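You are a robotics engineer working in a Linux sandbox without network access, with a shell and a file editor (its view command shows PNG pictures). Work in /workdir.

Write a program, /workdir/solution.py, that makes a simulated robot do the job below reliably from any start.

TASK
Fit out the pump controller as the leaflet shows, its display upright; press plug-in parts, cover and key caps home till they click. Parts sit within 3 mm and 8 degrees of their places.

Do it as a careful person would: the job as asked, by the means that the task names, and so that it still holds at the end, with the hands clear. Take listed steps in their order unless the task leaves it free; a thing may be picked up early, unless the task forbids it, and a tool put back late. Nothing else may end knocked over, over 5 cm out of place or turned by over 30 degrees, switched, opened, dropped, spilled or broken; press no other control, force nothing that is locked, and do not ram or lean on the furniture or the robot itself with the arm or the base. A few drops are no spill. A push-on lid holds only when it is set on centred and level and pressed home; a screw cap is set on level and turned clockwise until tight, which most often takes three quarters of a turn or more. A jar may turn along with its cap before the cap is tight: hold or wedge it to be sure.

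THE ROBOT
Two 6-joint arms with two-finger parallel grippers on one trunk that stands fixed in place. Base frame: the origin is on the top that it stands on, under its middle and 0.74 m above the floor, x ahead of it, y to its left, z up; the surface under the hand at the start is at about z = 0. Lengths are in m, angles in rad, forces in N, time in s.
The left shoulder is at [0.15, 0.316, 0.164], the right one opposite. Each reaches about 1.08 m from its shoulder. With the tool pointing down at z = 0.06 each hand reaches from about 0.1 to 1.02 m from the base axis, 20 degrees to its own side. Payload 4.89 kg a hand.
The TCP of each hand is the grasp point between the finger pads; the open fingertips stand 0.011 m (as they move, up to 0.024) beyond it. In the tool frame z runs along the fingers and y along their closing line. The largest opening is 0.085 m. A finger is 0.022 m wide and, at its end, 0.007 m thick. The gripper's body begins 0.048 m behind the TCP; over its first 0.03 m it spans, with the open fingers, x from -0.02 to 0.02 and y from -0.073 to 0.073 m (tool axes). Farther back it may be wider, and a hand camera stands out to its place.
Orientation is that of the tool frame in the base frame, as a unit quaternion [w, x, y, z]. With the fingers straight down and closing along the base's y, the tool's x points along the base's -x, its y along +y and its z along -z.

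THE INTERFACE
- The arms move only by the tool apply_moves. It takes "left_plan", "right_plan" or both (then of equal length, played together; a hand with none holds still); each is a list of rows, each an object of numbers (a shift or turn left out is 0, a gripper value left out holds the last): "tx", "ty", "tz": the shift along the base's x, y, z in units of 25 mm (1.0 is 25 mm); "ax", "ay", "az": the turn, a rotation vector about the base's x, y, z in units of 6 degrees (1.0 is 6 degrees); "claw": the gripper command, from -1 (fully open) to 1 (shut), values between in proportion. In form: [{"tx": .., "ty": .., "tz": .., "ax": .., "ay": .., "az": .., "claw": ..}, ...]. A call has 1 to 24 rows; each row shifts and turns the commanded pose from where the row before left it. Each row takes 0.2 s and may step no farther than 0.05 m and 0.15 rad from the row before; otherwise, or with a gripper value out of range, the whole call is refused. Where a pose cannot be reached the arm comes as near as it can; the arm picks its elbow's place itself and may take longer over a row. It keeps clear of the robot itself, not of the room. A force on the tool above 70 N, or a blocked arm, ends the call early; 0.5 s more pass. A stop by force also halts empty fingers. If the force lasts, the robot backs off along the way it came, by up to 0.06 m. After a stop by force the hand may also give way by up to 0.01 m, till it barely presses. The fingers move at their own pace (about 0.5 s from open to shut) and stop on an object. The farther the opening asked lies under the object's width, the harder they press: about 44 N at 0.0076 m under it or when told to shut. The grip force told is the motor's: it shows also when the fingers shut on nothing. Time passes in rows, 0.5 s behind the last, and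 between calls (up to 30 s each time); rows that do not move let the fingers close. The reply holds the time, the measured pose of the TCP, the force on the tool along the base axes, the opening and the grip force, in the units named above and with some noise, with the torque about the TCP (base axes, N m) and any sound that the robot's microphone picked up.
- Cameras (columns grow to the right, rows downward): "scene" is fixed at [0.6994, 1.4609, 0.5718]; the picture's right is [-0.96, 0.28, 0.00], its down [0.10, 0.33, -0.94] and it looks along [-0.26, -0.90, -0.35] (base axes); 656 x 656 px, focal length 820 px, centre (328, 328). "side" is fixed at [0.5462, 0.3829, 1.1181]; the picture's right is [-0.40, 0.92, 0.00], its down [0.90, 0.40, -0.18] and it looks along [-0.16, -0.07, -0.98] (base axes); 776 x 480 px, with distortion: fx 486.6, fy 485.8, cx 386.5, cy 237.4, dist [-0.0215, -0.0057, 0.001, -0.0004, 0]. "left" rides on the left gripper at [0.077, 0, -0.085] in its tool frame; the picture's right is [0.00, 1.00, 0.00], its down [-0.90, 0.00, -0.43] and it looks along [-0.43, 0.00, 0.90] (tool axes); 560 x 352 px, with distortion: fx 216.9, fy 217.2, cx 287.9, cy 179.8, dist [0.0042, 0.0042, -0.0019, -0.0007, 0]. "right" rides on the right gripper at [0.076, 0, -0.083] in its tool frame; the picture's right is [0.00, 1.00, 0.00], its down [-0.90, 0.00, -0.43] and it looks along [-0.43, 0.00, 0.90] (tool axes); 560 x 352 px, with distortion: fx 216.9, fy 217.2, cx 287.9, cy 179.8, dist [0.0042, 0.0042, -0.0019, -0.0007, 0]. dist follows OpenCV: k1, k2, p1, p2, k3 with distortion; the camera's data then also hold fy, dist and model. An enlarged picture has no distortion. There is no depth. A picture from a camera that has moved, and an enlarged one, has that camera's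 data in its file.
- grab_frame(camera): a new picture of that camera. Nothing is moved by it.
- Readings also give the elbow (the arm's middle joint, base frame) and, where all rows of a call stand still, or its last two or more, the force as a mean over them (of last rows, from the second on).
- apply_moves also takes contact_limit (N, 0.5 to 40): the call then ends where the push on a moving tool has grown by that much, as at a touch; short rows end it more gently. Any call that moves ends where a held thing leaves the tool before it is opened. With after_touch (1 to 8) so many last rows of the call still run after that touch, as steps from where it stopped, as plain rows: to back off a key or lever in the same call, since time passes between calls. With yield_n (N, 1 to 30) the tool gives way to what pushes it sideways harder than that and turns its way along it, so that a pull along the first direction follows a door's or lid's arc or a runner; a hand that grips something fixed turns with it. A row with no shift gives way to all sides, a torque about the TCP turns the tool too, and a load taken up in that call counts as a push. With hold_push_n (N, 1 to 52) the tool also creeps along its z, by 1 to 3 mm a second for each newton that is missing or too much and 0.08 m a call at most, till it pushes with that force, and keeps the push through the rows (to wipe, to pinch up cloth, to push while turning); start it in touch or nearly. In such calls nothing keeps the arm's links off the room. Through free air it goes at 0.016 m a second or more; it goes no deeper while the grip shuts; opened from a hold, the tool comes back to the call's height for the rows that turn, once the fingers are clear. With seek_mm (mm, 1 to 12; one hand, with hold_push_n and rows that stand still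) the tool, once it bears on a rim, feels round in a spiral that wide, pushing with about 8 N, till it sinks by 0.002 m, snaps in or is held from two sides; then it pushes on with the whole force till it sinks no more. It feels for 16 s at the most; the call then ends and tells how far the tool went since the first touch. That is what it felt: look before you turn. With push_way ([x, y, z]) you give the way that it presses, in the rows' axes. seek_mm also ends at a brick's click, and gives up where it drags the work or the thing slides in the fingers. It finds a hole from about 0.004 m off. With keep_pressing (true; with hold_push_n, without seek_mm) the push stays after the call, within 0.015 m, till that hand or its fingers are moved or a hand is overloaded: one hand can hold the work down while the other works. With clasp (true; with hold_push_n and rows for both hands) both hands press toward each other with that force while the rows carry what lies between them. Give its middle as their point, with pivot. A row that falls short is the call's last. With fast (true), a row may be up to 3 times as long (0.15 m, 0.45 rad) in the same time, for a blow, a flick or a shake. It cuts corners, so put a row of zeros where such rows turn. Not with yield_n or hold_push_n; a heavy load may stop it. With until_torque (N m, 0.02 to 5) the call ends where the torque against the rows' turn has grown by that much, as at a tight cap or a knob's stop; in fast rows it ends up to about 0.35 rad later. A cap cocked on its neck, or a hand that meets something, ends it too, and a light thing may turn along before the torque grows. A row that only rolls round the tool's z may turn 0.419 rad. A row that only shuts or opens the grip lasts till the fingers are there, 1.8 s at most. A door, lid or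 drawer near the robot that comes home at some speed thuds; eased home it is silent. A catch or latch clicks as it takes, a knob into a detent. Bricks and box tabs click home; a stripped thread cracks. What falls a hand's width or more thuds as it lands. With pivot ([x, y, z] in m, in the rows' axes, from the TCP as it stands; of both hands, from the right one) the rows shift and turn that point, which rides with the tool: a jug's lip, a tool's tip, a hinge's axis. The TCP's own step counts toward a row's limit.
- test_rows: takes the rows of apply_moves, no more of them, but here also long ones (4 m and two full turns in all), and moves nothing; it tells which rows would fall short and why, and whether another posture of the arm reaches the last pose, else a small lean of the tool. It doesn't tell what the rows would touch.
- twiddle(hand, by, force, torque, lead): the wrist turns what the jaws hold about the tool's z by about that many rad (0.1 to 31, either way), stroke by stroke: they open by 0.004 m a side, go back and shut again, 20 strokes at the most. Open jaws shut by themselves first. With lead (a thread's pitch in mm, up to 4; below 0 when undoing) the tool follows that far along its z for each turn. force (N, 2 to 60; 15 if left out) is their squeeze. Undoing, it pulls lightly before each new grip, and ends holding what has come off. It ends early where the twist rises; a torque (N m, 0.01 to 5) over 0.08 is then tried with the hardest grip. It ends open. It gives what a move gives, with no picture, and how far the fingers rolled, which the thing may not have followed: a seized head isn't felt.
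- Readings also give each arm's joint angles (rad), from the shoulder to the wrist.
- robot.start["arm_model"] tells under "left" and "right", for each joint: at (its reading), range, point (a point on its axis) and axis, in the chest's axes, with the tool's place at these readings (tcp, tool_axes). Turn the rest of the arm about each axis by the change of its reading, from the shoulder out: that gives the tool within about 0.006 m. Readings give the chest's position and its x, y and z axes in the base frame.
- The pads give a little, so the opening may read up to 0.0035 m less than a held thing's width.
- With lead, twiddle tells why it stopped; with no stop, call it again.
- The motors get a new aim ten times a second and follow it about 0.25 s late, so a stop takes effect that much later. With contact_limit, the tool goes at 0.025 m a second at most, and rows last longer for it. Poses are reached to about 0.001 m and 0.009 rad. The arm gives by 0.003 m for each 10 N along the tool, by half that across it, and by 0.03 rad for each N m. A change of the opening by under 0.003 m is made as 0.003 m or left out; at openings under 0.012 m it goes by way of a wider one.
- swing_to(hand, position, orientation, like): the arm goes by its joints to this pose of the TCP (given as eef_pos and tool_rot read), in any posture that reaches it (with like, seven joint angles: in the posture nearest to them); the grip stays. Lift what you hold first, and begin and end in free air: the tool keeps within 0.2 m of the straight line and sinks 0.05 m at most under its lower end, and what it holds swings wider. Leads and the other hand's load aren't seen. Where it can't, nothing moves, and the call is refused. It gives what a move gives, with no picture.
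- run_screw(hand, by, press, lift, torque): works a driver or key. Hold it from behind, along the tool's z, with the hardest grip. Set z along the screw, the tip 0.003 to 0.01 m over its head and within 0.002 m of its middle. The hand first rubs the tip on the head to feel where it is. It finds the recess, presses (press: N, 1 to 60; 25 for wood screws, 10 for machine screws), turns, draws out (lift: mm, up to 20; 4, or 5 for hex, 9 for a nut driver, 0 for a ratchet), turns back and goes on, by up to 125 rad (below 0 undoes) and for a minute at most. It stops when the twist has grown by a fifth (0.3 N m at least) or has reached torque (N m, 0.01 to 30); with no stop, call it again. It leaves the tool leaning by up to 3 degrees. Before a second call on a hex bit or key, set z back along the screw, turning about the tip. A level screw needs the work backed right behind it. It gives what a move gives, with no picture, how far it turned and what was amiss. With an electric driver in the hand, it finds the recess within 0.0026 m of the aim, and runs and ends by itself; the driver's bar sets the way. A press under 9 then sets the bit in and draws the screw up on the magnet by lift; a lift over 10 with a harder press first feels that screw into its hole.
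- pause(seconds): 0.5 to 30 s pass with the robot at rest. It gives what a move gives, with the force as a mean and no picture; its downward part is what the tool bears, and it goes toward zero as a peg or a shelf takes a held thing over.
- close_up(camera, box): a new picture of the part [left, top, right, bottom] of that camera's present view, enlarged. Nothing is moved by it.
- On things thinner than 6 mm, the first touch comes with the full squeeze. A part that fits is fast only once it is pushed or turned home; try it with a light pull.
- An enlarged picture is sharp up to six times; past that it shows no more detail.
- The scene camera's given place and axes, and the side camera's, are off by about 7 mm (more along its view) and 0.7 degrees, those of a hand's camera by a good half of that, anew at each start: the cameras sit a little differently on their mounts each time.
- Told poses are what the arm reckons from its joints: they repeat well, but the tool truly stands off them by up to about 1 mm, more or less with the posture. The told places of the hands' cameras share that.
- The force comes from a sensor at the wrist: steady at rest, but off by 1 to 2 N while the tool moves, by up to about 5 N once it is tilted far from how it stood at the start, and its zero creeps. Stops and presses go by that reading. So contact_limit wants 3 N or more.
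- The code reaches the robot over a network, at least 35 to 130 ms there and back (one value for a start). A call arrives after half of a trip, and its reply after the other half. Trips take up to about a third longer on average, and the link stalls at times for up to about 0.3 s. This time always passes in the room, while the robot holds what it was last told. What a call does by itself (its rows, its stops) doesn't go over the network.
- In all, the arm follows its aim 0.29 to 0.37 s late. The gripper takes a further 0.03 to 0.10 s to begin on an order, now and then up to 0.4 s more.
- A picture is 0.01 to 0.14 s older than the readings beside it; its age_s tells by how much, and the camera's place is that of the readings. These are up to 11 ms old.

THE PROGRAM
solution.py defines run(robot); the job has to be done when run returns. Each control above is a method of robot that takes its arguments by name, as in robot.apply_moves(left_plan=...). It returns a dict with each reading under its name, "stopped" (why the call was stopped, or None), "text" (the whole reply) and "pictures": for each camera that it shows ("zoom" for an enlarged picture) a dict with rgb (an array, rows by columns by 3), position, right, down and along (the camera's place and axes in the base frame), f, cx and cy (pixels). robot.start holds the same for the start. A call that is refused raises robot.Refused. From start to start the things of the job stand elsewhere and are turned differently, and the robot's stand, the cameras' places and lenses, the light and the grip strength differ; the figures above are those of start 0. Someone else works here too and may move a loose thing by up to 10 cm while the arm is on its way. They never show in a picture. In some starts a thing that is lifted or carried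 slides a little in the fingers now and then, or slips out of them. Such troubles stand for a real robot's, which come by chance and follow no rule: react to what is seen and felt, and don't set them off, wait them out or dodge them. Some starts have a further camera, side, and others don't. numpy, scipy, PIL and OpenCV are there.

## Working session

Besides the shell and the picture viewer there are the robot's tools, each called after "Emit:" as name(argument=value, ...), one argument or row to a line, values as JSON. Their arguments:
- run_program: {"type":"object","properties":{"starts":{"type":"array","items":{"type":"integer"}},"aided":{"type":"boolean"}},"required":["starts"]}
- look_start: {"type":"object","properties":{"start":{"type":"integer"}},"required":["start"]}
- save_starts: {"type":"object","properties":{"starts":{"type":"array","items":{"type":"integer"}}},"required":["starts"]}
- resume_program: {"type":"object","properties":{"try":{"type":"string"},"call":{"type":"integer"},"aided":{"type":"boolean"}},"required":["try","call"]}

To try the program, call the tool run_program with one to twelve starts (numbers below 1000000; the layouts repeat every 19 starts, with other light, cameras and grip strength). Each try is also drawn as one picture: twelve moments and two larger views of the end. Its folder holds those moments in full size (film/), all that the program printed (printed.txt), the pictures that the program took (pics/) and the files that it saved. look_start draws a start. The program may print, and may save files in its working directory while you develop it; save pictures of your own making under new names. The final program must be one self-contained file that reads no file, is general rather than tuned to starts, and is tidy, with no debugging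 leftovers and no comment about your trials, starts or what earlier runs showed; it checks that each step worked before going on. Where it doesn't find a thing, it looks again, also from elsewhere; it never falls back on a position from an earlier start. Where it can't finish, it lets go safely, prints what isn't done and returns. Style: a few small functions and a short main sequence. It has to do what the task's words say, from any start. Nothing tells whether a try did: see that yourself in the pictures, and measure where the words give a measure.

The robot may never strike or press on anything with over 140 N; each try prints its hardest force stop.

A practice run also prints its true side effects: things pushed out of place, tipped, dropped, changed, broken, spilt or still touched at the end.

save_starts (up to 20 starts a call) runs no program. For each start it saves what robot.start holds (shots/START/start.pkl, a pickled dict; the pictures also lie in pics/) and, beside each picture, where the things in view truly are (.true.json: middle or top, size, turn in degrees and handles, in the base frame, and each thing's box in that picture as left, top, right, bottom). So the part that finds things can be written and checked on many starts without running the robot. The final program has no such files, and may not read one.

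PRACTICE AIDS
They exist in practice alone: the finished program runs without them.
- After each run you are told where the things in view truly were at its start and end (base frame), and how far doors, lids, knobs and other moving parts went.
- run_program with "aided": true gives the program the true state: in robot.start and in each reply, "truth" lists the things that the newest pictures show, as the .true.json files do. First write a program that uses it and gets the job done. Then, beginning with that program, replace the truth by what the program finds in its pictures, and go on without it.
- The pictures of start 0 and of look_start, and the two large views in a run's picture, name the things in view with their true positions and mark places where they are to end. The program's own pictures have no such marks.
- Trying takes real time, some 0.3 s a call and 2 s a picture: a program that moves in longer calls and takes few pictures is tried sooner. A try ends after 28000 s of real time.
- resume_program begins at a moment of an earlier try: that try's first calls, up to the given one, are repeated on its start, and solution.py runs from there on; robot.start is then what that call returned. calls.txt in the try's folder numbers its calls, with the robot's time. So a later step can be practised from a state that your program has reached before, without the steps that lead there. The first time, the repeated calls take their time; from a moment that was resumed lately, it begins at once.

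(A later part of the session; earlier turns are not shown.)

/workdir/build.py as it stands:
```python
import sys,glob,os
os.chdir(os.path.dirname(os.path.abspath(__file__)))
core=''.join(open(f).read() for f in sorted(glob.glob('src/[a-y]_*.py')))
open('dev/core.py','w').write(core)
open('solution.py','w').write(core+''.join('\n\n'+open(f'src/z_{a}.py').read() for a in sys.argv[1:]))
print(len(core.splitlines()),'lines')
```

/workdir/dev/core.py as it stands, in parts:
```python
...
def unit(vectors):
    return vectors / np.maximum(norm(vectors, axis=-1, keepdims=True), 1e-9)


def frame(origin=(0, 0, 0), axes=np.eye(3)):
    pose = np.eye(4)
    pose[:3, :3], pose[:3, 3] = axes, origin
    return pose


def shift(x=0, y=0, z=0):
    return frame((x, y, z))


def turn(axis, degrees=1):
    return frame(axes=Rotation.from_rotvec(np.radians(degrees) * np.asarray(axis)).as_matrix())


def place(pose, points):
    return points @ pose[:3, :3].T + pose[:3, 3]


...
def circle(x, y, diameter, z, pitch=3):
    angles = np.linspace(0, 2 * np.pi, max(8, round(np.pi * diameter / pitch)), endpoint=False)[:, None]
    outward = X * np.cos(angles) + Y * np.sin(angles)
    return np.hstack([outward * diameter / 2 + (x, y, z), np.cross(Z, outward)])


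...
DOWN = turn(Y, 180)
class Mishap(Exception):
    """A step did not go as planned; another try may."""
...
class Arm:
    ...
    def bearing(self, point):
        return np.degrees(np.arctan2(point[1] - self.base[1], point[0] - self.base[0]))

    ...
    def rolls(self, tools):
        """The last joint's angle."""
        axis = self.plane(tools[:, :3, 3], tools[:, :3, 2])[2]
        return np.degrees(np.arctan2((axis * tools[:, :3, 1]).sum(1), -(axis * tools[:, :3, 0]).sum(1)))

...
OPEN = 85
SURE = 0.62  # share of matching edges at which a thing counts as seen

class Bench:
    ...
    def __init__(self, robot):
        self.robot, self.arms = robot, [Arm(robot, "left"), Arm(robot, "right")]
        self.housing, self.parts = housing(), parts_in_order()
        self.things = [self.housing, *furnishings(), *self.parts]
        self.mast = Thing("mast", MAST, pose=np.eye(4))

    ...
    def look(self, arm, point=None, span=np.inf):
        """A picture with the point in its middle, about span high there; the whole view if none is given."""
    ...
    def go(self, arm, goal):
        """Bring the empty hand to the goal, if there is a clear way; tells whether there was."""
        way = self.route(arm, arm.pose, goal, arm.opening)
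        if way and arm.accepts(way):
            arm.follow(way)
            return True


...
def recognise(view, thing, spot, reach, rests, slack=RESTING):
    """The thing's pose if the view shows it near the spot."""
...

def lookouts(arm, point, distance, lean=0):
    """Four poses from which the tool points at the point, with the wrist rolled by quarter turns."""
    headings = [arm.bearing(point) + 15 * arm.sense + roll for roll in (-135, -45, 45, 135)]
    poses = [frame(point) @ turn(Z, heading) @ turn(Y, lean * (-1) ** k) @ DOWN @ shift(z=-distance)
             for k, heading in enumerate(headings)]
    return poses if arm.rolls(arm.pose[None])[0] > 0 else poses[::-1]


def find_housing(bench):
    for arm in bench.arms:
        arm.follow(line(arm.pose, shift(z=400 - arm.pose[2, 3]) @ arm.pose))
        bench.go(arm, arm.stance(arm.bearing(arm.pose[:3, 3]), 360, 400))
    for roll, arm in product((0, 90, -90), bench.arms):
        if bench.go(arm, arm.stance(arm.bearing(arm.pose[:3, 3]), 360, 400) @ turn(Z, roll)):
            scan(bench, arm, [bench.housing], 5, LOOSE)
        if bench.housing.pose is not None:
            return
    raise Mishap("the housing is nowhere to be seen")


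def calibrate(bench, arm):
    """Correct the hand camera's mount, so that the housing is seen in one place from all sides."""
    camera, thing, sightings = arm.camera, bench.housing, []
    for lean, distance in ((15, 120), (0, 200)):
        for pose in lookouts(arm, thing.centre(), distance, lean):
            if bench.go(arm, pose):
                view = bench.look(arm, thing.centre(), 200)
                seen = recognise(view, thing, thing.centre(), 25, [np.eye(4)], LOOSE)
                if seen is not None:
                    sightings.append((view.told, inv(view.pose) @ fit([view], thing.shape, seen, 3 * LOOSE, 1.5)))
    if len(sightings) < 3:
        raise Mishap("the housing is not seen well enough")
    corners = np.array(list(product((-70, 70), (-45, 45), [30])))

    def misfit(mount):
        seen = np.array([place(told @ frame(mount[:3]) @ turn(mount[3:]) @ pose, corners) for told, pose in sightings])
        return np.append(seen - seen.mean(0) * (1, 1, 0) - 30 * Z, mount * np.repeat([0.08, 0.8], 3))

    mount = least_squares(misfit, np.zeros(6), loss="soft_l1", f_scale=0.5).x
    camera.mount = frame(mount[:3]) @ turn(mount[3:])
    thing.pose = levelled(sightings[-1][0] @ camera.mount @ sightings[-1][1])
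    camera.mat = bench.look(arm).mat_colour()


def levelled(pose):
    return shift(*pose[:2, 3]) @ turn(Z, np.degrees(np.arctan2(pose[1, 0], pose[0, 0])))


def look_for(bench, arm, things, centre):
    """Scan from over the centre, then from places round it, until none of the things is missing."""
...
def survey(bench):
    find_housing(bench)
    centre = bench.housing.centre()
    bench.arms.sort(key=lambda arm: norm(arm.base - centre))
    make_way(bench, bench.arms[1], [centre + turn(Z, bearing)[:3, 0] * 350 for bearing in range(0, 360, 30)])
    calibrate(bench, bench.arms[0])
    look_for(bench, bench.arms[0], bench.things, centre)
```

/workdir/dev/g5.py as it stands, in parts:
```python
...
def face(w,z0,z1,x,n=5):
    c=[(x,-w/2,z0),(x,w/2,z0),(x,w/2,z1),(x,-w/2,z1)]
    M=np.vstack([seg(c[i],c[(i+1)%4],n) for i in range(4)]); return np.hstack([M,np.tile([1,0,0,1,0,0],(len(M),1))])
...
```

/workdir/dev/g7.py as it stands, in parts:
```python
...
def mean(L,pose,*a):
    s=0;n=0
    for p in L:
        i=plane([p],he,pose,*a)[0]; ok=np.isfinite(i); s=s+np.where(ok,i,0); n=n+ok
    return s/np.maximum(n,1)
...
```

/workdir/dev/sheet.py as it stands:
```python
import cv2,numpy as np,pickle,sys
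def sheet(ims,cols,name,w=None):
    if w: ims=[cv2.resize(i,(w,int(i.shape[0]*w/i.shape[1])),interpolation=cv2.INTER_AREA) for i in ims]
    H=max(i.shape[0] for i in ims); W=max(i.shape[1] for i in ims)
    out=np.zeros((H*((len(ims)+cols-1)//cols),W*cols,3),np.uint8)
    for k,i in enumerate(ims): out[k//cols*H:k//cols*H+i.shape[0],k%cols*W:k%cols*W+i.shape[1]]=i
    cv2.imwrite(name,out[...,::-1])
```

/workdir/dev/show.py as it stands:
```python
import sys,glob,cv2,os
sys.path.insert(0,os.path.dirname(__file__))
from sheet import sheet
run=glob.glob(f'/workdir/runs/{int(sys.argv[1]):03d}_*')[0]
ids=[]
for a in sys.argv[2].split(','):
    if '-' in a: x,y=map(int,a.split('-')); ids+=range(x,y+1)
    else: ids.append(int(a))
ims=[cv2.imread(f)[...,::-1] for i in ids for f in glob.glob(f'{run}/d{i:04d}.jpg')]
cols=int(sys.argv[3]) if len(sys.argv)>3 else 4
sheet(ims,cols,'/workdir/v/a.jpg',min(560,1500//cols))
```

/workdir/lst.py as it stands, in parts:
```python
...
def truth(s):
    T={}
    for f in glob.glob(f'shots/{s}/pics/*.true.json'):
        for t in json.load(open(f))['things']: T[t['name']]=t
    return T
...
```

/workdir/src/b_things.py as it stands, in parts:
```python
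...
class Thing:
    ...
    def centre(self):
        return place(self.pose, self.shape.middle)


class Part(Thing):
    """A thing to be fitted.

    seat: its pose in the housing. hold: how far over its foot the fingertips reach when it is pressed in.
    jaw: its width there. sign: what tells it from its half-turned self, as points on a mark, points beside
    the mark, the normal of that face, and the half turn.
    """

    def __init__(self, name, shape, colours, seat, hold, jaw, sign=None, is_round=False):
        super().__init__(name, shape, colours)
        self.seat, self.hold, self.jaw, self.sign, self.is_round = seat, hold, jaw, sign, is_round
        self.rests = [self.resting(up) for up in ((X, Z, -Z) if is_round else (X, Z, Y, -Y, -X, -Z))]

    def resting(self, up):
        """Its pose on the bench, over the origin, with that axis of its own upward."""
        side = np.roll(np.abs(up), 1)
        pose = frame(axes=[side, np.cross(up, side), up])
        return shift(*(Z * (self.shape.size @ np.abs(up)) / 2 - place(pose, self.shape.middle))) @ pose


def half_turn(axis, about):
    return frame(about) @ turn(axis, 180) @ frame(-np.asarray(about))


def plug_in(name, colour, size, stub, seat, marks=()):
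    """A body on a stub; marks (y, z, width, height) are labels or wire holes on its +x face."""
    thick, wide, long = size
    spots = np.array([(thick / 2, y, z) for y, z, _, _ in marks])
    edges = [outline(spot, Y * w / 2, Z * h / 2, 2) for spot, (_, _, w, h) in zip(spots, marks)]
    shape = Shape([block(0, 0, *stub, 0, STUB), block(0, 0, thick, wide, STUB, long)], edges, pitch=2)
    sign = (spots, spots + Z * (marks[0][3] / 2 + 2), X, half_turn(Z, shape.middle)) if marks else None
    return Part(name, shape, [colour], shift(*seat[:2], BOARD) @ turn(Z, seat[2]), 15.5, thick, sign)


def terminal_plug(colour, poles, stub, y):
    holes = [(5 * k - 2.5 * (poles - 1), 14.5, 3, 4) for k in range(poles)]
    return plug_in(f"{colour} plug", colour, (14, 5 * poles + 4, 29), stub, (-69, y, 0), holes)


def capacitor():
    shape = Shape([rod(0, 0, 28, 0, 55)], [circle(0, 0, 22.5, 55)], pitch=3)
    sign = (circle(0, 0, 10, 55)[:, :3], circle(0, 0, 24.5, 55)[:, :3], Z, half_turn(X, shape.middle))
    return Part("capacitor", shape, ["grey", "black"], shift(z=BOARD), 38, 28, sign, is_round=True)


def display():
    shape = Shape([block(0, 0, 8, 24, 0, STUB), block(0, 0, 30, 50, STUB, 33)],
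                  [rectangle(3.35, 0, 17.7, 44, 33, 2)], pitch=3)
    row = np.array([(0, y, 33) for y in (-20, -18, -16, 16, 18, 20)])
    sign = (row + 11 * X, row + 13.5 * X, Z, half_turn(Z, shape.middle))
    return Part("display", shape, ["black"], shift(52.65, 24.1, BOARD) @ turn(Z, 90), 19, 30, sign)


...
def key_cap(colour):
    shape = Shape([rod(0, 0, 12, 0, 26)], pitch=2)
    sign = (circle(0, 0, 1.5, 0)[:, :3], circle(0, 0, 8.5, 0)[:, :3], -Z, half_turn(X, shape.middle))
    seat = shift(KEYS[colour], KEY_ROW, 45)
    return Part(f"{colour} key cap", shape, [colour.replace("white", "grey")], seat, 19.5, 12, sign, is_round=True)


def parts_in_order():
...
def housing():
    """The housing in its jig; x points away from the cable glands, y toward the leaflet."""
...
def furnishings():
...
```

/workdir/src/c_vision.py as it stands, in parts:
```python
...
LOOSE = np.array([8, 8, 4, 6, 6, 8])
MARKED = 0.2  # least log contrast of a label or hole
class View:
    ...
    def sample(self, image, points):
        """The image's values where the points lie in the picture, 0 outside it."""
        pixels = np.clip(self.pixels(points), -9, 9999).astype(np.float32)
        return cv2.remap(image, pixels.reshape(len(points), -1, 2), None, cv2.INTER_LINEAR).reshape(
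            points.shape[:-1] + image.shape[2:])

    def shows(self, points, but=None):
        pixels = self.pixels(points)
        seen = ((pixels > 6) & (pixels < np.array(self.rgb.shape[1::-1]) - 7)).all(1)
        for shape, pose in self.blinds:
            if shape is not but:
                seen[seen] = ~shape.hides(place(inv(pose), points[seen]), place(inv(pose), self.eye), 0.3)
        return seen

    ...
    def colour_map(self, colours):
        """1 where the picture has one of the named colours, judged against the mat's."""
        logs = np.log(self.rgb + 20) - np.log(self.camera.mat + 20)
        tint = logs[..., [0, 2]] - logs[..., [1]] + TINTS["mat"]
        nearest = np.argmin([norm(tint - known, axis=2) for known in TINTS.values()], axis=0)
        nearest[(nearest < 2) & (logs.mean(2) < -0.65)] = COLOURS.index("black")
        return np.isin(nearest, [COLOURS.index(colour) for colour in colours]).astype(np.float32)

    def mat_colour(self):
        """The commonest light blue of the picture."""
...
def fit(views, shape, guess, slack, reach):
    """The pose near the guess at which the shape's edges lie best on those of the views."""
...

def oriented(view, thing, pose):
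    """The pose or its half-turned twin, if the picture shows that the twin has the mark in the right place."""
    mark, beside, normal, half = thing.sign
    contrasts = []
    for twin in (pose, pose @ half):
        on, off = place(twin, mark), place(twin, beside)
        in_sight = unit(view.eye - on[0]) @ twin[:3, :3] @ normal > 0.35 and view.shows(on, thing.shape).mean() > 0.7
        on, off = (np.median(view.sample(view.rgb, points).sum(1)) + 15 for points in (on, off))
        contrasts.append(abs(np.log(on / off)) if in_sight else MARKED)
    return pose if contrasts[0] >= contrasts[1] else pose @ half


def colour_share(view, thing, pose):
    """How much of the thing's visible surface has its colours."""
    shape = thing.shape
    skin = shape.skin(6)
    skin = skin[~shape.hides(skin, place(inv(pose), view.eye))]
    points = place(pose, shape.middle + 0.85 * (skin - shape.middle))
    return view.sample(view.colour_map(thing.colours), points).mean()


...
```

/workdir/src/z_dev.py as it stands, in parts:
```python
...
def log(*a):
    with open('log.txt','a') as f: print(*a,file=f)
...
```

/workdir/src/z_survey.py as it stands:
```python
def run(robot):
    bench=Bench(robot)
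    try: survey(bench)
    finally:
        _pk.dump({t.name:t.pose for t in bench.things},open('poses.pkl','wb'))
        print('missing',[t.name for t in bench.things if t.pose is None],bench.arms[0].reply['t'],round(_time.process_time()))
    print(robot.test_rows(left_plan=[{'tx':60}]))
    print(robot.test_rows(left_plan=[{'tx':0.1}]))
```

View /workdir/v/a.png

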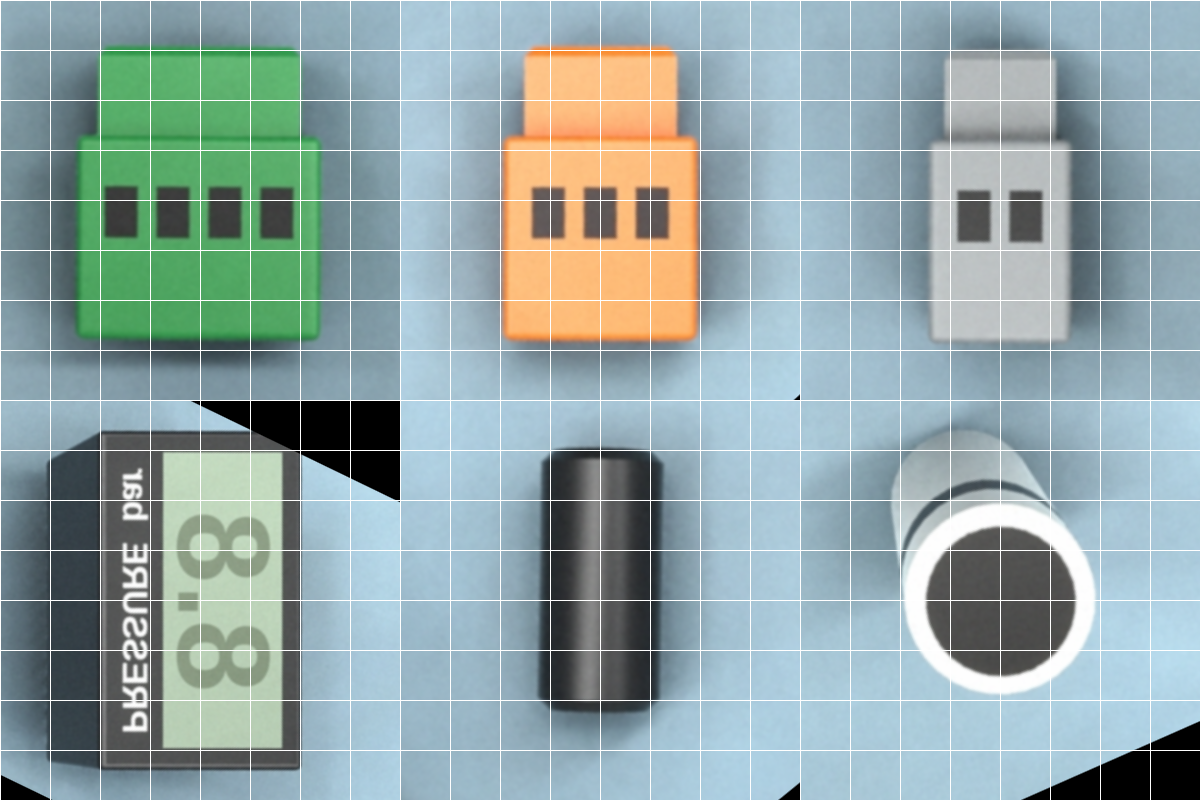

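```bash
cd /workdir && python3 - <<'EOF'
import re
def sub(f,a,b):
    s=open(f).read(); assert a in s,(f,a); open(f,'w').write(s.replace(a,b))
f='src/b_things.py'
sub(f,'''sign: what tells it from its half-turned self, as points on a mark, points beside
    the mark, the normal of that face, and the half turn.''','''sign: what tells it from its half-turned twin, as light points and dark points of
    one face, that face's normal, and the half turn.''')
sub(f,'''def plug_in(name, colour, size, stub, seat, marks=()):
    """A body on a stub; marks (y, z, width, height) are labels or wire holes on its +x face."""''','''def plug_in(name, colour, size, stub, seat, marks=(), light=True):
    """A body on a stub; marks (y, z, width, height) are a light label or dark wire holes on its +x face."""''')
sub(f,'''    sign = (spots, spots + Z * (marks[0][3] / 2 + 2), X, half_turn(Z, shape.middle)) if marks else None
''','''    sign = None
    if marks:
        beside = spots + Z * (marks[0][3] / 2 + 2)
        sign = (*((spots, beside) if light else (beside, spots)), X, half_turn(Z, shape.middle))
''')
sub(f,"holes = [(5 * k - 2.5 * (poles - 1), 14.5, 3, 4) for k in range(poles)]","holes = [(5.2 * k - 2.6 * (poles - 1), 16.4, 3.3, 5.1) for k in range(poles)]")
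sub(f,"(-69, y, 0), holes)","(-69, y, 0), holes, light=False)")
sub(f,"sign = (circle(0, 0, 10, 55)[:, :3], circle(0, 0, 24.5, 55)[:, :3],","sign = (circle(0, 0, 24.5, 55)[:, :3], circle(0, 0, 10, 55)[:, :3],")
sub(f,"sign = (circle(0, 0, 1.5, 0)[:, :3], circle(0, 0, 8.5, 0)[:, :3],","sign = (circle(0, 0, 8.5, 0)[:, :3], circle(0, 0, 1.5, 0)[:, :3],")
sub(f,"(row + 11 * X, row + 13.5 * X, Z,","(row + 6.8 * X, row - 6.8 * X, Z,")
f='src/c_vision.py'
s=open(f).read()
old=s[s.index('def oriented('):s.index('def colour_share(')]
sub(f,old,'''def oriented(view, thing, pose):
    """The pose or its half-turned twin, if the picture shows that the twin has the mark in the right place."""
    *marks, normal, half = thing.sign
    contrasts = []
    for twin in (pose, pose @ half):
        points = [place(twin, mark) for mark in marks]
        light, dark = (np.median(view.sample(view.rgb, each).sum(1)) + 15 for each in points)
        facing = unit(view.eye - points[1][0]) @ twin[:3, :3] @ normal > 0.35
        contrasts.append(np.log(light / dark) if facing and view.shows(points[1], thing.shape).all() else MARKED)
    return pose if contrasts[0] >= contrasts[1] else pose @ half


''')
sub(f,'''    """How much of the thing's visible surface has its colours."""''','''    """How much of the thing's visible surface has its colours; in the shade, grey looks like the mat."""''')
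sub(f,"view.colour_map(thing.colours), points).mean()",'view.colour_map(thing.colours + ["mat"] * ("grey" in thing.colours)), points).mean()')
f='src/e_bench.py'
sub(f,"SURE = 0.62","SURE = 0.72")
s=open(f).read()
old=s[s.index('def lookouts('):s.index('def find_housing(')]
sub(f,old,'''def lookouts(arm, point, distance):
    """Four poses straight over the point, with the wrist rolled by quarter turns, the nearest first."""
    headings = [arm.bearing(point) + 15 * arm.sense + roll for roll in (-135, -45, 45, 135)]
    poses = [frame(point + distance * Z) @ turn(Z, heading) @ DOWN for heading in headings]
    return poses if arm.rolls(arm.pose[None])[0] > 0 else poses[::-1]


''')
s=open(f).read()
old=s[s.index('def calibrate('):s.index('def levelled(')]
sub(f,old,'''def sight_housing(bench, arm):
    """Pairs of the camera's told pose and the housing's pose in that camera, from near and far on all sides."""
    thing, sightings = bench.housing, []
    for distance, aside in ((190, 70), (65, 0)):
        for k, pose in enumerate(lookouts(arm, thing.centre(), distance)):
            if bench.go(arm, pose @ shift(y=aside * (-1) ** k)):
                view = bench.look(arm, thing.centre(), 190)
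                seen = recognise(view, thing, thing.centre(), 25, thing.rests, LOOSE)
                if seen is not None:
                    sightings.append((view.told, inv(view.pose) @ fit([view], thing.shape, seen, LOOSE, 1.5)))
    if len(sightings) < 3:
        raise Mishap("the housing is not seen well enough")
    return sightings


def calibrate(bench, arm):
    """Correct the hand camera's mount, so that the housing is seen in one place from all sides."""
    told, seen = map(np.array, zip(*sight_housing(bench, arm)))
    corners = np.array(list(product((-50, 50), (-35, 35), [30])))

    def misfit(guess):
        cameras = told @ frame(guess[:3]) @ turn(guess[3:6])
        points = np.array([place(pose, corners) for pose in cameras @ seen])
        errors = points - place(shift(*guess[6:8]) @ turn(Z, guess[8]) @ levelled(told[0] @ seen[0]), corners)
        sight = unit(points - cameras[:, None, :3, 3])
        errors -= 0.8 * sight * (errors * sight).sum(2, keepdims=True)
        return np.append(errors, guess[:6] * np.repeat([0.1, 1], 3))

    mount = least_squares(misfit, np.zeros(9), loss="soft_l1", f_scale=0.4).x
    arm.camera.mount = frame(mount[:3]) @ turn(mount[3:6])
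    bench.housing.pose = levelled(told[-1] @ arm.camera.mount @ seen[-1])
    arm.camera.mat = bench.look(arm).mat_colour()


''')
sub(f,'''    look_for(bench, bench.arms[0], bench.things, centre)
''','''    look_for(bench, bench.arms[0], bench.furnishings, centre)
    look_for(bench, bench.arms[0], bench.parts, centre)
''')
sub(f,'''self.housing, self.parts = housing(), parts_in_order()
        self.things = [self.housing, *furnishings(), *self.parts]
''','''self.housing, self.furnishings, self.parts = housing(), furnishings(), parts_in_order()
        self.things = [self.housing, *self.furnishings, *self.parts]
''')
sub('src/z_survey.py','''    print(robot.test_rows(left_plan=[{'tx':60}]))
    print(robot.test_rows(left_plan=[{'tx':0.1}]))
''','')
EOF
cat > dev/cmp.py <<'EOF'
import sys,glob,pickle; sys.path.insert(0,'/workdir'); sys.path.insert(0,'/workdir/dev')
import os; os.chdir('/workdir')
from lst import truth
from core import *
N={'grey plug':'grey terminal plug','orange plug':'orange terminal plug','green plug':'green terminal plug','flow module':'purple flow module','capacitor':'white capacitor','display':'display module','cover':'controller cover'}
for r in range(int(sys.argv[1]),int(sys.argv[2])+1):
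    d=glob.glob(f'runs/{r:03d}_*')[0]; s=int(d.split('start')[1]); T=truth(s%19); P=pickle.load(open(d+'/poses.pkl','rb')); out=[]
    for t in parts_in_order():
        tr=T.get(N.get(t.name,t.name))
        if tr is None: continue
        if P[t.name] is None: out.append(t.name+':MISSING'); continue
        e=place(P[t.name],t.shape.middle)-np.array(tr['centre'])*1000
        up=P[t.name][2,:3]; k=np.abs(up).argmax()
        out.append(f"{norm(e[:2]):.1f}" + (f"({t.name})" if norm(e)>3.5 else '')+('' if up[k]>0 and k==(0 if tr['tilt']==90 else 2) else f'[{t.name} up {up.round()}]'))
    print(d,' '.join(out),[n for n in('leaflet','black holder','grey holder') if P[n] is None])
    os.system(f"grep -E 'mount|REFUSED' {d}/log.txt | cut -c1-260")
EOF
python3 build.py dev survey
```

```text
821 lines
```

Emit:
run_program(
  starts=[0,1,2,3,13,14],
)

```text
start 0: the program ran to its end; ended at 112 s after 99 calls; force stops 0; side effects: none; picture: runs/009_start0/film.png
truly, at the start (base frame, m): white capacitor middle [0.253, 0.381, 0.028], turned -47.0 degrees; green terminal plug middle [0.769, 0.397, 0.007], turned 135.0 degrees; orange terminal plug middle [0.466, 0.133, 0.007], turned 178.0 degrees; grey terminal plug middle [0.435, 0.084, 0.007], turned -76.0 degrees; black relay middle [0.521, 0.174, 0.007], turned -114.0 degrees; purple flow module middle [0.264, 0.261, 0.006], turned -29.0 degrees; blue relay middle [0.342, 0.036, 0.007], turned 111.0 degrees; red fuse middle [0.299, 0.34, 0.006], turned 97.0 degrees; yellow fuse middle [0.524, 0.54, 0.006], turned -71.0 degrees; display module middle [0.179, 0.245, 0.017], turned 109.0 degrees; controller cover middle [0.413, -0.12, 0.027], turned -37.0 degrees; red key cap middle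 [0.061, 0.172, 0.006], turned 121.0 degrees; yellow key cap middle [0.118, -0.066, 0.006], turned -21.0 degrees; white key cap middle [0.321, 0.259, 0.006], turned 138.0 degrees; black key cap middle [0.346, 0.095, 0.006], turned 175.0 degrees; controller housing middle [0.412, 0.235, 0.03], turned -135.0 degrees
truly, at the end (base frame, m): white capacitor middle [0.253, 0.381, 0.028], turned -47.0 degrees; green terminal plug middle [0.769, 0.397, 0.007], turned 135.0 degrees; orange terminal plug middle [0.466, 0.133, 0.007], turned 178.0 degrees; grey terminal plug middle [0.435, 0.084, 0.007], turned -76.0 degrees; black relay middle [0.521, 0.174, 0.007], turned -114.0 degrees; purple flow module middle [0.264, 0.261, 0.006], turned -29.0 degrees; blue relay middle [0.342, 0.036, 0.007], turned 111.0 degrees; red fuse middle [0.299, 0.34, 0.006], turned 97.0 degrees; yellow fuse middle [0.524, 0.54, 0.006], turned -71.0 degrees; display module middle [0.179, 0.245, 0.017], turned 109.0 degrees; controller cover middle [0.413, -0.12, 0.027], turned -37.0 degrees; red key cap middle [0.061, 0.172, 0.006], turned 121.0 degrees; yellow key cap middle [0.118, -0.066, 0.006], turned -21.0 degrees; white key cap middle [0.321, 0.259, 0.006], turned 138.0 degrees; black key cap middle [0.346, 0.095, 0.006], turned 175.0 degrees; controller housing middle [0.412, 0.235, 0.03], turned -135.0 degrees
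missing [] 111.6 19

start 1: the program crashed; ended at 15 s after 13 calls; force stops 1, the hardest at 74 N; side effects: none; picture: runs/009_start1/film.png
truly, at the start (base frame, m): white capacitor middle [0.246, 0.19, 0.028], turned 132.0 degrees; green terminal plug middle [0.397, 0.367, 0.007], turned 19.0 degrees; orange terminal plug middle [0.556, 0.171, 0.007], turned 130.0 degrees; grey terminal plug middle [0.215, 0.254, 0.007], turned 110.0 degrees; black relay middle [0.592, 0.203, 0.007], turned -7.0 degrees; purple flow module middle [0.495, 0.503, 0.006], turned -34.0 degrees; blue relay middle [0.266, 0.352, 0.007], turned 81.0 degrees; red fuse middle [0.37, 0.452, 0.006], turned -41.0 degrees; yellow fuse middle [0.618, 0.281, 0.006], turned -98.0 degrees; display module middle [0.496, 0.129, 0.017], turned 138.0 degrees; controller cover middle [0.313, -0.109, 0.027], turned -127.0 degrees; red key cap middle [0.155, 0.26, 0.006], turned 146.0 degrees; yellow key cap middle [0.395, 0.072, 0.006], turned -167.0 degrees; white key cap middle [0.174, 0.0, 0.017], turned 94.0 degrees; black key cap middle [0.124, 0.292, 0.006], turned -145.0 degrees; black parts holder middle [0.566, 0.389, 0.007], turned -135.0 degrees
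truly, at the end (base frame, m): white capacitor middle [0.246, 0.19, 0.028], turned 132.0 degrees; green terminal plug middle [0.397, 0.367, 0.007], turned 19.0 degrees; orange terminal plug middle [0.556, 0.171, 0.007], turned 130.0 degrees; grey terminal plug middle [0.215, 0.254, 0.007], turned 110.0 degrees; black relay middle [0.592, 0.203, 0.007], turned -7.0 degrees; purple flow module middle [0.495, 0.503, 0.006], turned -34.0 degrees; blue relay middle [0.266, 0.352, 0.007], turned 81.0 degrees; red fuse middle [0.37, 0.452, 0.006], turned -41.0 degrees; yellow fuse middle [0.618, 0.281, 0.006], turned -98.0 degrees; display module middle [0.496, 0.129, 0.017], turned 138.0 degrees; controller cover middle [0.313, -0.109, 0.027], turned -127.0 degrees; red key cap middle [0.155, 0.26, 0.006], turned 146.0 degrees; yellow key cap middle [0.395, 0.072, 0.006], turned -167.0 degrees; white key cap middle [0.174, 0.0, 0.017], turned 94.0 degrees; black key cap middle [0.124, 0.292, 0.006], turned -145.0 degrees; black parts holder middle [0.566, 0.389, 0.007], turned -135.0 degrees
missing ['leaflet', 'black holder', 'grey holder', 'grey plug', 'orange plug', 'green plug', 'blue relay', 'flow module', 'black relay', 'yellow fuse', 'red fuse', 'capacitor', 'display', 'cover', 'black key cap', 'white key cap', 'yellow key cap', 'red key cap'] 9.7 2
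Traceback (most recent call last):
  File "solution.py", line 877, in run
    try: survey(bench)
         ~~~~~~^^^^^^^
  File "solution.py", line 818, in survey
    make_way(bench, bench.arms[1], [centre + turn(Z, bearing)[:3, 0] * 350 for bearing in range(0, 360, 30)])
    ~~~~~~~~^^^^^^^^^^^^^^^^^^^^^^^^^^^^^^^^^^^^^^^^^^^^^^^^^^^^^^^^^^^^^^^^^^^^^^^^^^^^^^^^^^^^^^^^^^^^^^^^^
  File "solution.py", line 719, in make_way
    if bench.go(arm, stance):
       ~~~~~~~~^^^^^^^^^^^^^
  File "solution.py", line 709, in go
    arm.follow(way)
    ~~~~~~~~~~^^^^^
  File "solution.py", line 656, in follow
    raise Mishap(stop or "the arm fell short")
<run_path>.Mishap: stopped in row 9 (right hand): the force on the tool passed its limit at 74 N (the readings are from after the stop); the commanded pose is now the measured one

start 2: the program ran to its end; ended at 191 s after 190 calls; force stops 0; side effects: none; picture: runs/009_start2/film.png
truly, at the start (base frame, m): white capacitor middle [0.172, -0.304, 0.028], turned -40.0 degrees; green terminal plug middle [0.2, 0.013, 0.007], turned -108.0 degrees; orange terminal plug middle [0.211, -0.159, 0.007], turned -130.0 degrees; grey terminal plug middle [0.54, -0.09, 0.007], turned -55.0 degrees; black relay middle [0.485, -0.194, 0.007], turned -103.0 degrees; purple flow module middle [0.489, -0.373, 0.006], turned 177.0 degrees; blue relay middle [0.375, 0.077, 0.007], turned -1.0 degrees; red fuse middle [0.543, -0.163, 0.006], turned -85.0 degrees; yellow fuse middle [0.211, -0.215, 0.006], turned -57.0 degrees; display module middle [0.504, -0.272, 0.017], turned 134.0 degrees; controller cover middle [0.618, -0.462, 0.027], turned -15.0 degrees; red key cap middle [0.458, -0.41, 0.006], turned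 -105.0 degrees; yellow key cap middle [0.213, -0.36, 0.006], turned 114.0 degrees; white key cap middle [0.267, -0.318, 0.006], turned -125.0 degrees; black key cap middle [0.249, -0.413, 0.006], turned -167.0 degrees; controller leaflet middle [0.678, -0.133, 0.133], turned -87.0 degrees
truly, at the end (base frame, m): green terminal plug middle [0.2, 0.013, 0.007], turned -108.0 degrees; orange terminal plug middle [0.211, -0.159, 0.007], turned -130.0 degrees; grey terminal plug middle [0.54, -0.09, 0.007], turned -55.0 degrees; black relay middle [0.485, -0.194, 0.007], turned -103.0 degrees; purple flow module middle [0.489, -0.373, 0.006], turned 177.0 degrees; blue relay middle [0.375, 0.077, 0.007], turned -1.0 degrees; red fuse middle [0.543, -0.163, 0.006], turned -85.0 degrees; yellow fuse middle [0.211, -0.215, 0.006], turned -57.0 degrees; display module middle [0.504, -0.272, 0.017], turned 134.0 degrees; controller cover middle [0.618, -0.462, 0.027], turned -15.0 degrees; red key cap middle [0.458, -0.41, 0.006], turned -105.0 degrees; yellow key cap middle [0.213, -0.36, 0.006], turned 114.0 degrees; white key cap middle [0.267, -0.318, 0.006], turned -125.0 degrees; black key cap middle [0.249, -0.413, 0.006], turned -167.0 degrees; controller leaflet middle [0.678, -0.133, 0.133], turned -87.0 degrees; controller housing middle [0.375, -0.292, 0.03], turned -90.0 degrees
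missing [] 190.9 41

start 3: the program ran to its end; ended at 157 s after 160 calls; force stops 0; side effects: none; picture: runs/009_start3/film.png
truly, at the start (base frame, m): white capacitor middle [0.055, 0.152, 0.028], turned -162.0 degrees; green terminal plug middle [0.423, 0.458, 0.007], turned -74.0 degrees; orange terminal plug middle [0.457, 0.129, 0.007], turned 134.0 degrees; grey terminal plug middle [0.699, 0.314, 0.007], turned -75.0 degrees; black relay middle [0.284, 0.357, 0.007], turned 158.0 degrees; purple flow module middle [0.582, 0.244, 0.006], turned -144.0 degrees; blue relay middle [0.648, 0.276, 0.007], turned -175.0 degrees; red fuse middle [0.501, 0.105, 0.006], turned -141.0 degrees; yellow fuse middle [0.66, 0.493, 0.006], turned 175.0 degrees; display module middle [0.165, 0.136, 0.018], turned -39.0 degrees; controller cover middle [0.394, -0.127, 0.027], turned 19.0 degrees; red key cap middle [0.244, -0.084, 0.006], turned 89.0 degrees; yellow key cap middle [0.359, 0.298, 0.006], turned 142.0 degrees; white key cap middle [0.266, -0.036, 0.006], turned 71.0 degrees; black key cap middle [0.295, 0.284, 0.006], turned -97.0 degrees; black parts holder middle [0.566, 0.389, 0.007], turned -135.0 degrees
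truly, at the end (base frame, m): white capacitor middle [0.055, 0.152, 0.028], turned -162.0 degrees; green terminal plug middle [0.423, 0.458, 0.007], turned -74.0 degrees; orange terminal plug middle [0.457, 0.129, 0.007], turned 134.0 degrees; grey terminal plug middle [0.699, 0.314, 0.007], turned -75.0 degrees; black relay middle [0.284, 0.357, 0.007], turned 158.0 degrees; purple flow module middle [0.582, 0.244, 0.006], turned -144.0 degrees; blue relay middle [0.648, 0.276, 0.007], turned -175.0 degrees; red fuse middle [0.501, 0.105, 0.006], turned -141.0 degrees; yellow fuse middle [0.66, 0.493, 0.006], turned 175.0 degrees; display module middle [0.165, 0.136, 0.018], turned -39.0 degrees; controller cover middle [0.394, -0.127, 0.027], turned 19.0 degrees; red key cap middle [0.244, -0.084, 0.006], turned 89.0 degrees; yellow key cap middle [0.359, 0.298, 0.006], turned 142.0 degrees; white key cap middle [0.266, -0.036, 0.006], turned 71.0 degrees; black key cap middle [0.295, 0.284, 0.006], turned -97.0 degrees; controller housing middle [0.412, 0.235, 0.03], turned -135.0 degrees
missing ['black holder'] 153.6 32

start 13: the program ran to its end; ended at 111 s after 98 calls; force stops 0; side effects: none; picture: runs/009_start13/film.png
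truly, at the start (base frame, m): white capacitor middle [0.071, 0.089, 0.028], turned -172.0 degrees; green terminal plug middle [0.35, 0.438, 0.007], turned -168.0 degrees; orange terminal plug middle [0.654, 0.28, 0.007], turned 77.0 degrees; grey terminal plug middle [0.525, 0.142, 0.007], turned -20.0 degrees; black relay middle [0.289, 0.35, 0.007], turned -52.0 degrees; purple flow module middle [0.403, 0.016, 0.006], turned 136.0 degrees; blue relay middle [0.587, 0.522, 0.007], turned -65.0 degrees; red fuse middle [0.206, 0.336, 0.006], turned 89.0 degrees; yellow fuse middle [0.387, 0.399, 0.006], turned 118.0 degrees; display module middle [0.229, 0.245, 0.017], turned -57.0 degrees; controller cover middle [0.294, -0.087, 0.027], turned 148.0 degrees; red key cap middle [0.176, 0.274, 0.006], turned -43.0 degrees; yellow key cap middle [0.314, 0.296, 0.006], turned -134.0 degrees; white key cap middle [-0.023, 0.071, 0.006], turned 49.0 degrees; black key cap middle [0.122, -0.127, 0.006], turned -79.0 degrees; controller leaflet middle [0.659, 0.068, 0.133], turned -131.0 degrees
truly, at the end (base frame, m): white capacitor middle [0.071, 0.089, 0.028], turned -172.0 degrees; green terminal plug middle [0.35, 0.438, 0.007], turned -168.0 degrees; orange terminal plug middle [0.654, 0.28, 0.007], turned 77.0 degrees; grey terminal plug middle [0.525, 0.142, 0.007], turned -20.0 degrees; black relay middle [0.289, 0.35, 0.007], turned -52.0 degrees; purple flow module middle [0.403, 0.016, 0.006], turned 136.0 degrees; blue relay middle [0.587, 0.522, 0.007], turned -65.0 degrees; red fuse middle [0.206, 0.336, 0.006], turned 89.0 degrees; yellow fuse middle [0.387, 0.399, 0.006], turned 118.0 degrees; display module middle [0.229, 0.245, 0.017], turned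 -57.0 degrees; controller cover middle [0.294, -0.087, 0.027], turned 148.0 degrees; red key cap middle [0.176, 0.274, 0.006], turned -43.0 degrees; yellow key cap middle [0.314, 0.296, 0.006], turned -134.0 degrees; white key cap middle [-0.023, 0.071, 0.006], turned 49.0 degrees; black key cap middle [0.122, -0.127, 0.006], turned -79.0 degrees; controller housing middle [0.376, 0.2, 0.03], turned -135.0 degrees
missing [] 110.4 19

start 14: the program ran to its end; ended at 170 s after 180 calls; force stops 0; side effects: none; picture: runs/009_start14/film.png
truly, at the start (base frame, m): white capacitor middle [0.348, 0.046, 0.028], turned 168.0 degrees; green terminal plug middle [0.683, 0.459, 0.007], turned -175.0 degrees; orange terminal plug middle [0.618, 0.511, 0.007], turned -45.0 degrees; grey terminal plug middle [0.55, 0.23, 0.007], turned 32.0 degrees; black relay middle [0.448, 0.47, 0.007], turned 177.0 degrees; purple flow module middle [0.429, 0.404, 0.006], turned 78.0 degrees; blue relay middle [0.366, 0.52, 0.007], turned -47.0 degrees; red fuse middle [0.318, 0.365, 0.006], turned 33.0 degrees; yellow fuse middle [0.378, 0.377, 0.006], turned 131.0 degrees; display module middle [0.088, -0.039, 0.017], turned -149.0 degrees; controller cover middle [0.426, -0.082, 0.027], turned -179.0 degrees; red key cap middle [0.42, 0.111, 0.006], turned -141.0 degrees; yellow key cap middle [0.217, 0.357, 0.006], turned 31.0 degrees; white key cap middle [0.042, 0.16, 0.006], turned -89.0 degrees; black key cap middle [0.186, 0.202, 0.006], turned 44.0 degrees; controller leaflet middle [0.677, 0.161, 0.133], turned -137.0 degrees
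truly, at the end (base frame, m): white capacitor middle [0.348, 0.046, 0.028], turned 168.0 degrees; green terminal plug middle [0.683, 0.459, 0.007], turned -175.0 degrees; orange terminal plug middle [0.618, 0.511, 0.007], turned -45.0 degrees; grey terminal plug middle [0.55, 0.23, 0.007], turned 32.0 degrees; black relay middle [0.448, 0.47, 0.007], turned 177.0 degrees; purple flow module middle [0.429, 0.404, 0.006], turned 78.0 degrees; blue relay middle [0.366, 0.52, 0.007], turned -47.0 degrees; red fuse middle [0.318, 0.365, 0.006], turned 33.0 degrees; yellow fuse middle [0.378, 0.377, 0.006], turned 131.0 degrees; display module middle [0.088, -0.039, 0.017], turned -149.0 degrees; controller cover middle [0.426, -0.082, 0.027], turned -179.0 degrees; red key cap middle [0.42, 0.111, 0.006], turned -141.0 degrees; yellow key cap middle [0.217, 0.357, 0.006], turned 31.0 degrees; white key cap middle [0.042, 0.16, 0.006], turned -89.0 degrees; black key cap middle [0.186, 0.202, 0.006], turned 44.0 degrees; controller leaflet middle [0.677, 0.161, 0.133], turned -137.0 degrees
missing [] 169.4 38
```

```bash
cd /workdir && python3 dev/cmp.py 9 14
```

```text
mount [ 3.08 -2.64 -0.01 -0.38 -0.12 -0.03  2.22 -2.91 -0.01] rms [0.43 0.4  0.27] max 1.2
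runs/009_start13 0.0 1.6 1.4 3.5(blue relay) 1.6 1.0 1.1 2.0 3.9(capacitor) 2.1 0.9 6.1(black key cap) 4.4(white key cap) 1.6 1.3 []Traceback (most recent call last):
  File "/workdir/dev/cmp.py", line 7, in <module>
    d=glob.glob(f'runs/{r:03d}_*')[0]; s=int(d.split('start')[1]); T=truth(s%19); P=pickle.load(open(d+'/poses.pkl','rb')); out=[]
      ~~~~~~~~~~~~~~~~~~~~~~~~~~~~^^^
IndexError: list index out of range
```

```bash
cd /workdir && sed -i 's|^for r in range(int(sys.argv\[1\]),int(sys.argv\[2\])+1):|for d in sorted(glob.glob(f"runs/{int(sys.argv[1]):03d}_*")):|; s|d=glob.glob(f.runs/{r:03d}_\*.)\[0\]; ||; s|\]); *$|]);|' dev/cmp.py && sed -i 's/print(d,/print(d[5:],/' dev/cmp.py && python3 -u dev/cmp.py 9; cat runs/009_start1/log.txt; tail -4 runs/009_start1/calls.txt | cut -c1-200; ls runs/009_start1/film
sed -i "s|^run=.*|run=f'/workdir/runs/{int(sys.argv[1].split(\":\")[0]):03d}_start{sys.argv[1].split(\":\")[1]}'|" dev/show.py
```

```text
009_start0 0.3 1.0 4.2(green plug) 1.5 1.6 0.9 4.2(yellow fuse) 1.2 1.6 1.0 0.5 0.8 1.3 3.5 2.6 []
mount [-1.04  0.92  2.17 -0.02 -0.15 -0.09 -1.84 -0.09  0.02] rms [0.4  0.33 0.29] max 1.02
009_start1 grey plug:MISSING orange plug:MISSING green plug:MISSING blue relay:MISSING flow module:MISSING black relay:MISSING yellow fuse:MISSING red fuse:MISSING capacitor:MISSING display:MISSING cover:MISSING black key cap:MISSING white key cap:MISSING yellow key cap:MISSING red key cap:MISSING ['leaflet', 'black holder', 'grey holder']
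009_start13 0.0 1.6 1.4 3.5(blue relay) 1.6 1.0 1.1 2.0 3.9(capacitor) 2.1 0.9 6.1(black key cap) 4.4(white key cap) 1.6 1.3 []
mount [ 3.08 -2.64 -0.01 -0.38 -0.12 -0.03  2.22 -2.91 -0.01] rms [0.43 0.4  0.27] max 1.2
009_start14 270.7(grey plug)[grey plug up [-1.  0. -0.]] 4.6(orange plug) 3.9(green plug) 5.0(blue relay) 3.1 602.3(black relay)[black relay up [-0.  0.  1.]] 2.2 3.0 0.9 420.8(display)[display up [1. 0. 0.]] 1.4 3.1 5.1(white key cap) 4.4(yellow key cap) 0.0 []
mount [-2.39 -4.75  6.2  -0.41 -0.34  0.13 -0.97  1.09  0.14] rms [0.67 0.66 0.54] max 1.55
009_start2 1.1 1.0 1.2 4.3(blue relay) 1.3 1.2 0.9 256.0(red fuse)[red fuse up [0. 0. 1.]] 336.5(capacitor)[capacitor up [ 1.  0. -0.]] 223.7(display)[display up [ 1. -0. -0.]] 0.3 3.6(black key cap) 0.4 2.5 263.3(red key cap) []
mount [-1.07 -4.89 -4.04 -0.16  0.03 -0.5   2.41 -5.6   0.38] rms [0.34 0.43 0.25] max 0.93
009_start3 3.1 1.1 3.9(green plug) 3.0 2.0 2.5 5.0(yellow fuse) 0.8 16.0(capacitor)[capacitor up [ 1. -0.  0.]] 4.0(display) 0.7 1.0 1.5 1.7 1.3 ['black holder']
mount [ 0.44  1.89 -3.7  -0.54  0.07 -0.17 -0.98 -4.14  0.18] rms [0.38 0.31 0.25] max 1.16
wide 1 left (402.9,528.5,399.8) up=-z off=0.1 yaw=-162.3 9.7 [161. 195. 212.]
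rec 2 housing no 0.29 col 1.00 (543.0,365.4,1.6) up=+z off=6.5 yaw=44.6 all [0.29 0.29] 0.6s
rec 3 housing OK 0.82 col 1.00 (407.6,229.4,-2.1) up=+z off=3.1 yaw=-134.8 all [0.82 0.65] 0.6s
10 10.1 s close_up
11 10.9 s close_up
12 11.9 s test_rows
13 14.4 s apply_moves
00_0s.png
01_0s.png
02_8s.png
03_8s.png
04_8s.png
05_8s.png
06_14s.png
07_14s.png
08_14s.png
09_14s.png
10_15s.png
11_15s.png
```

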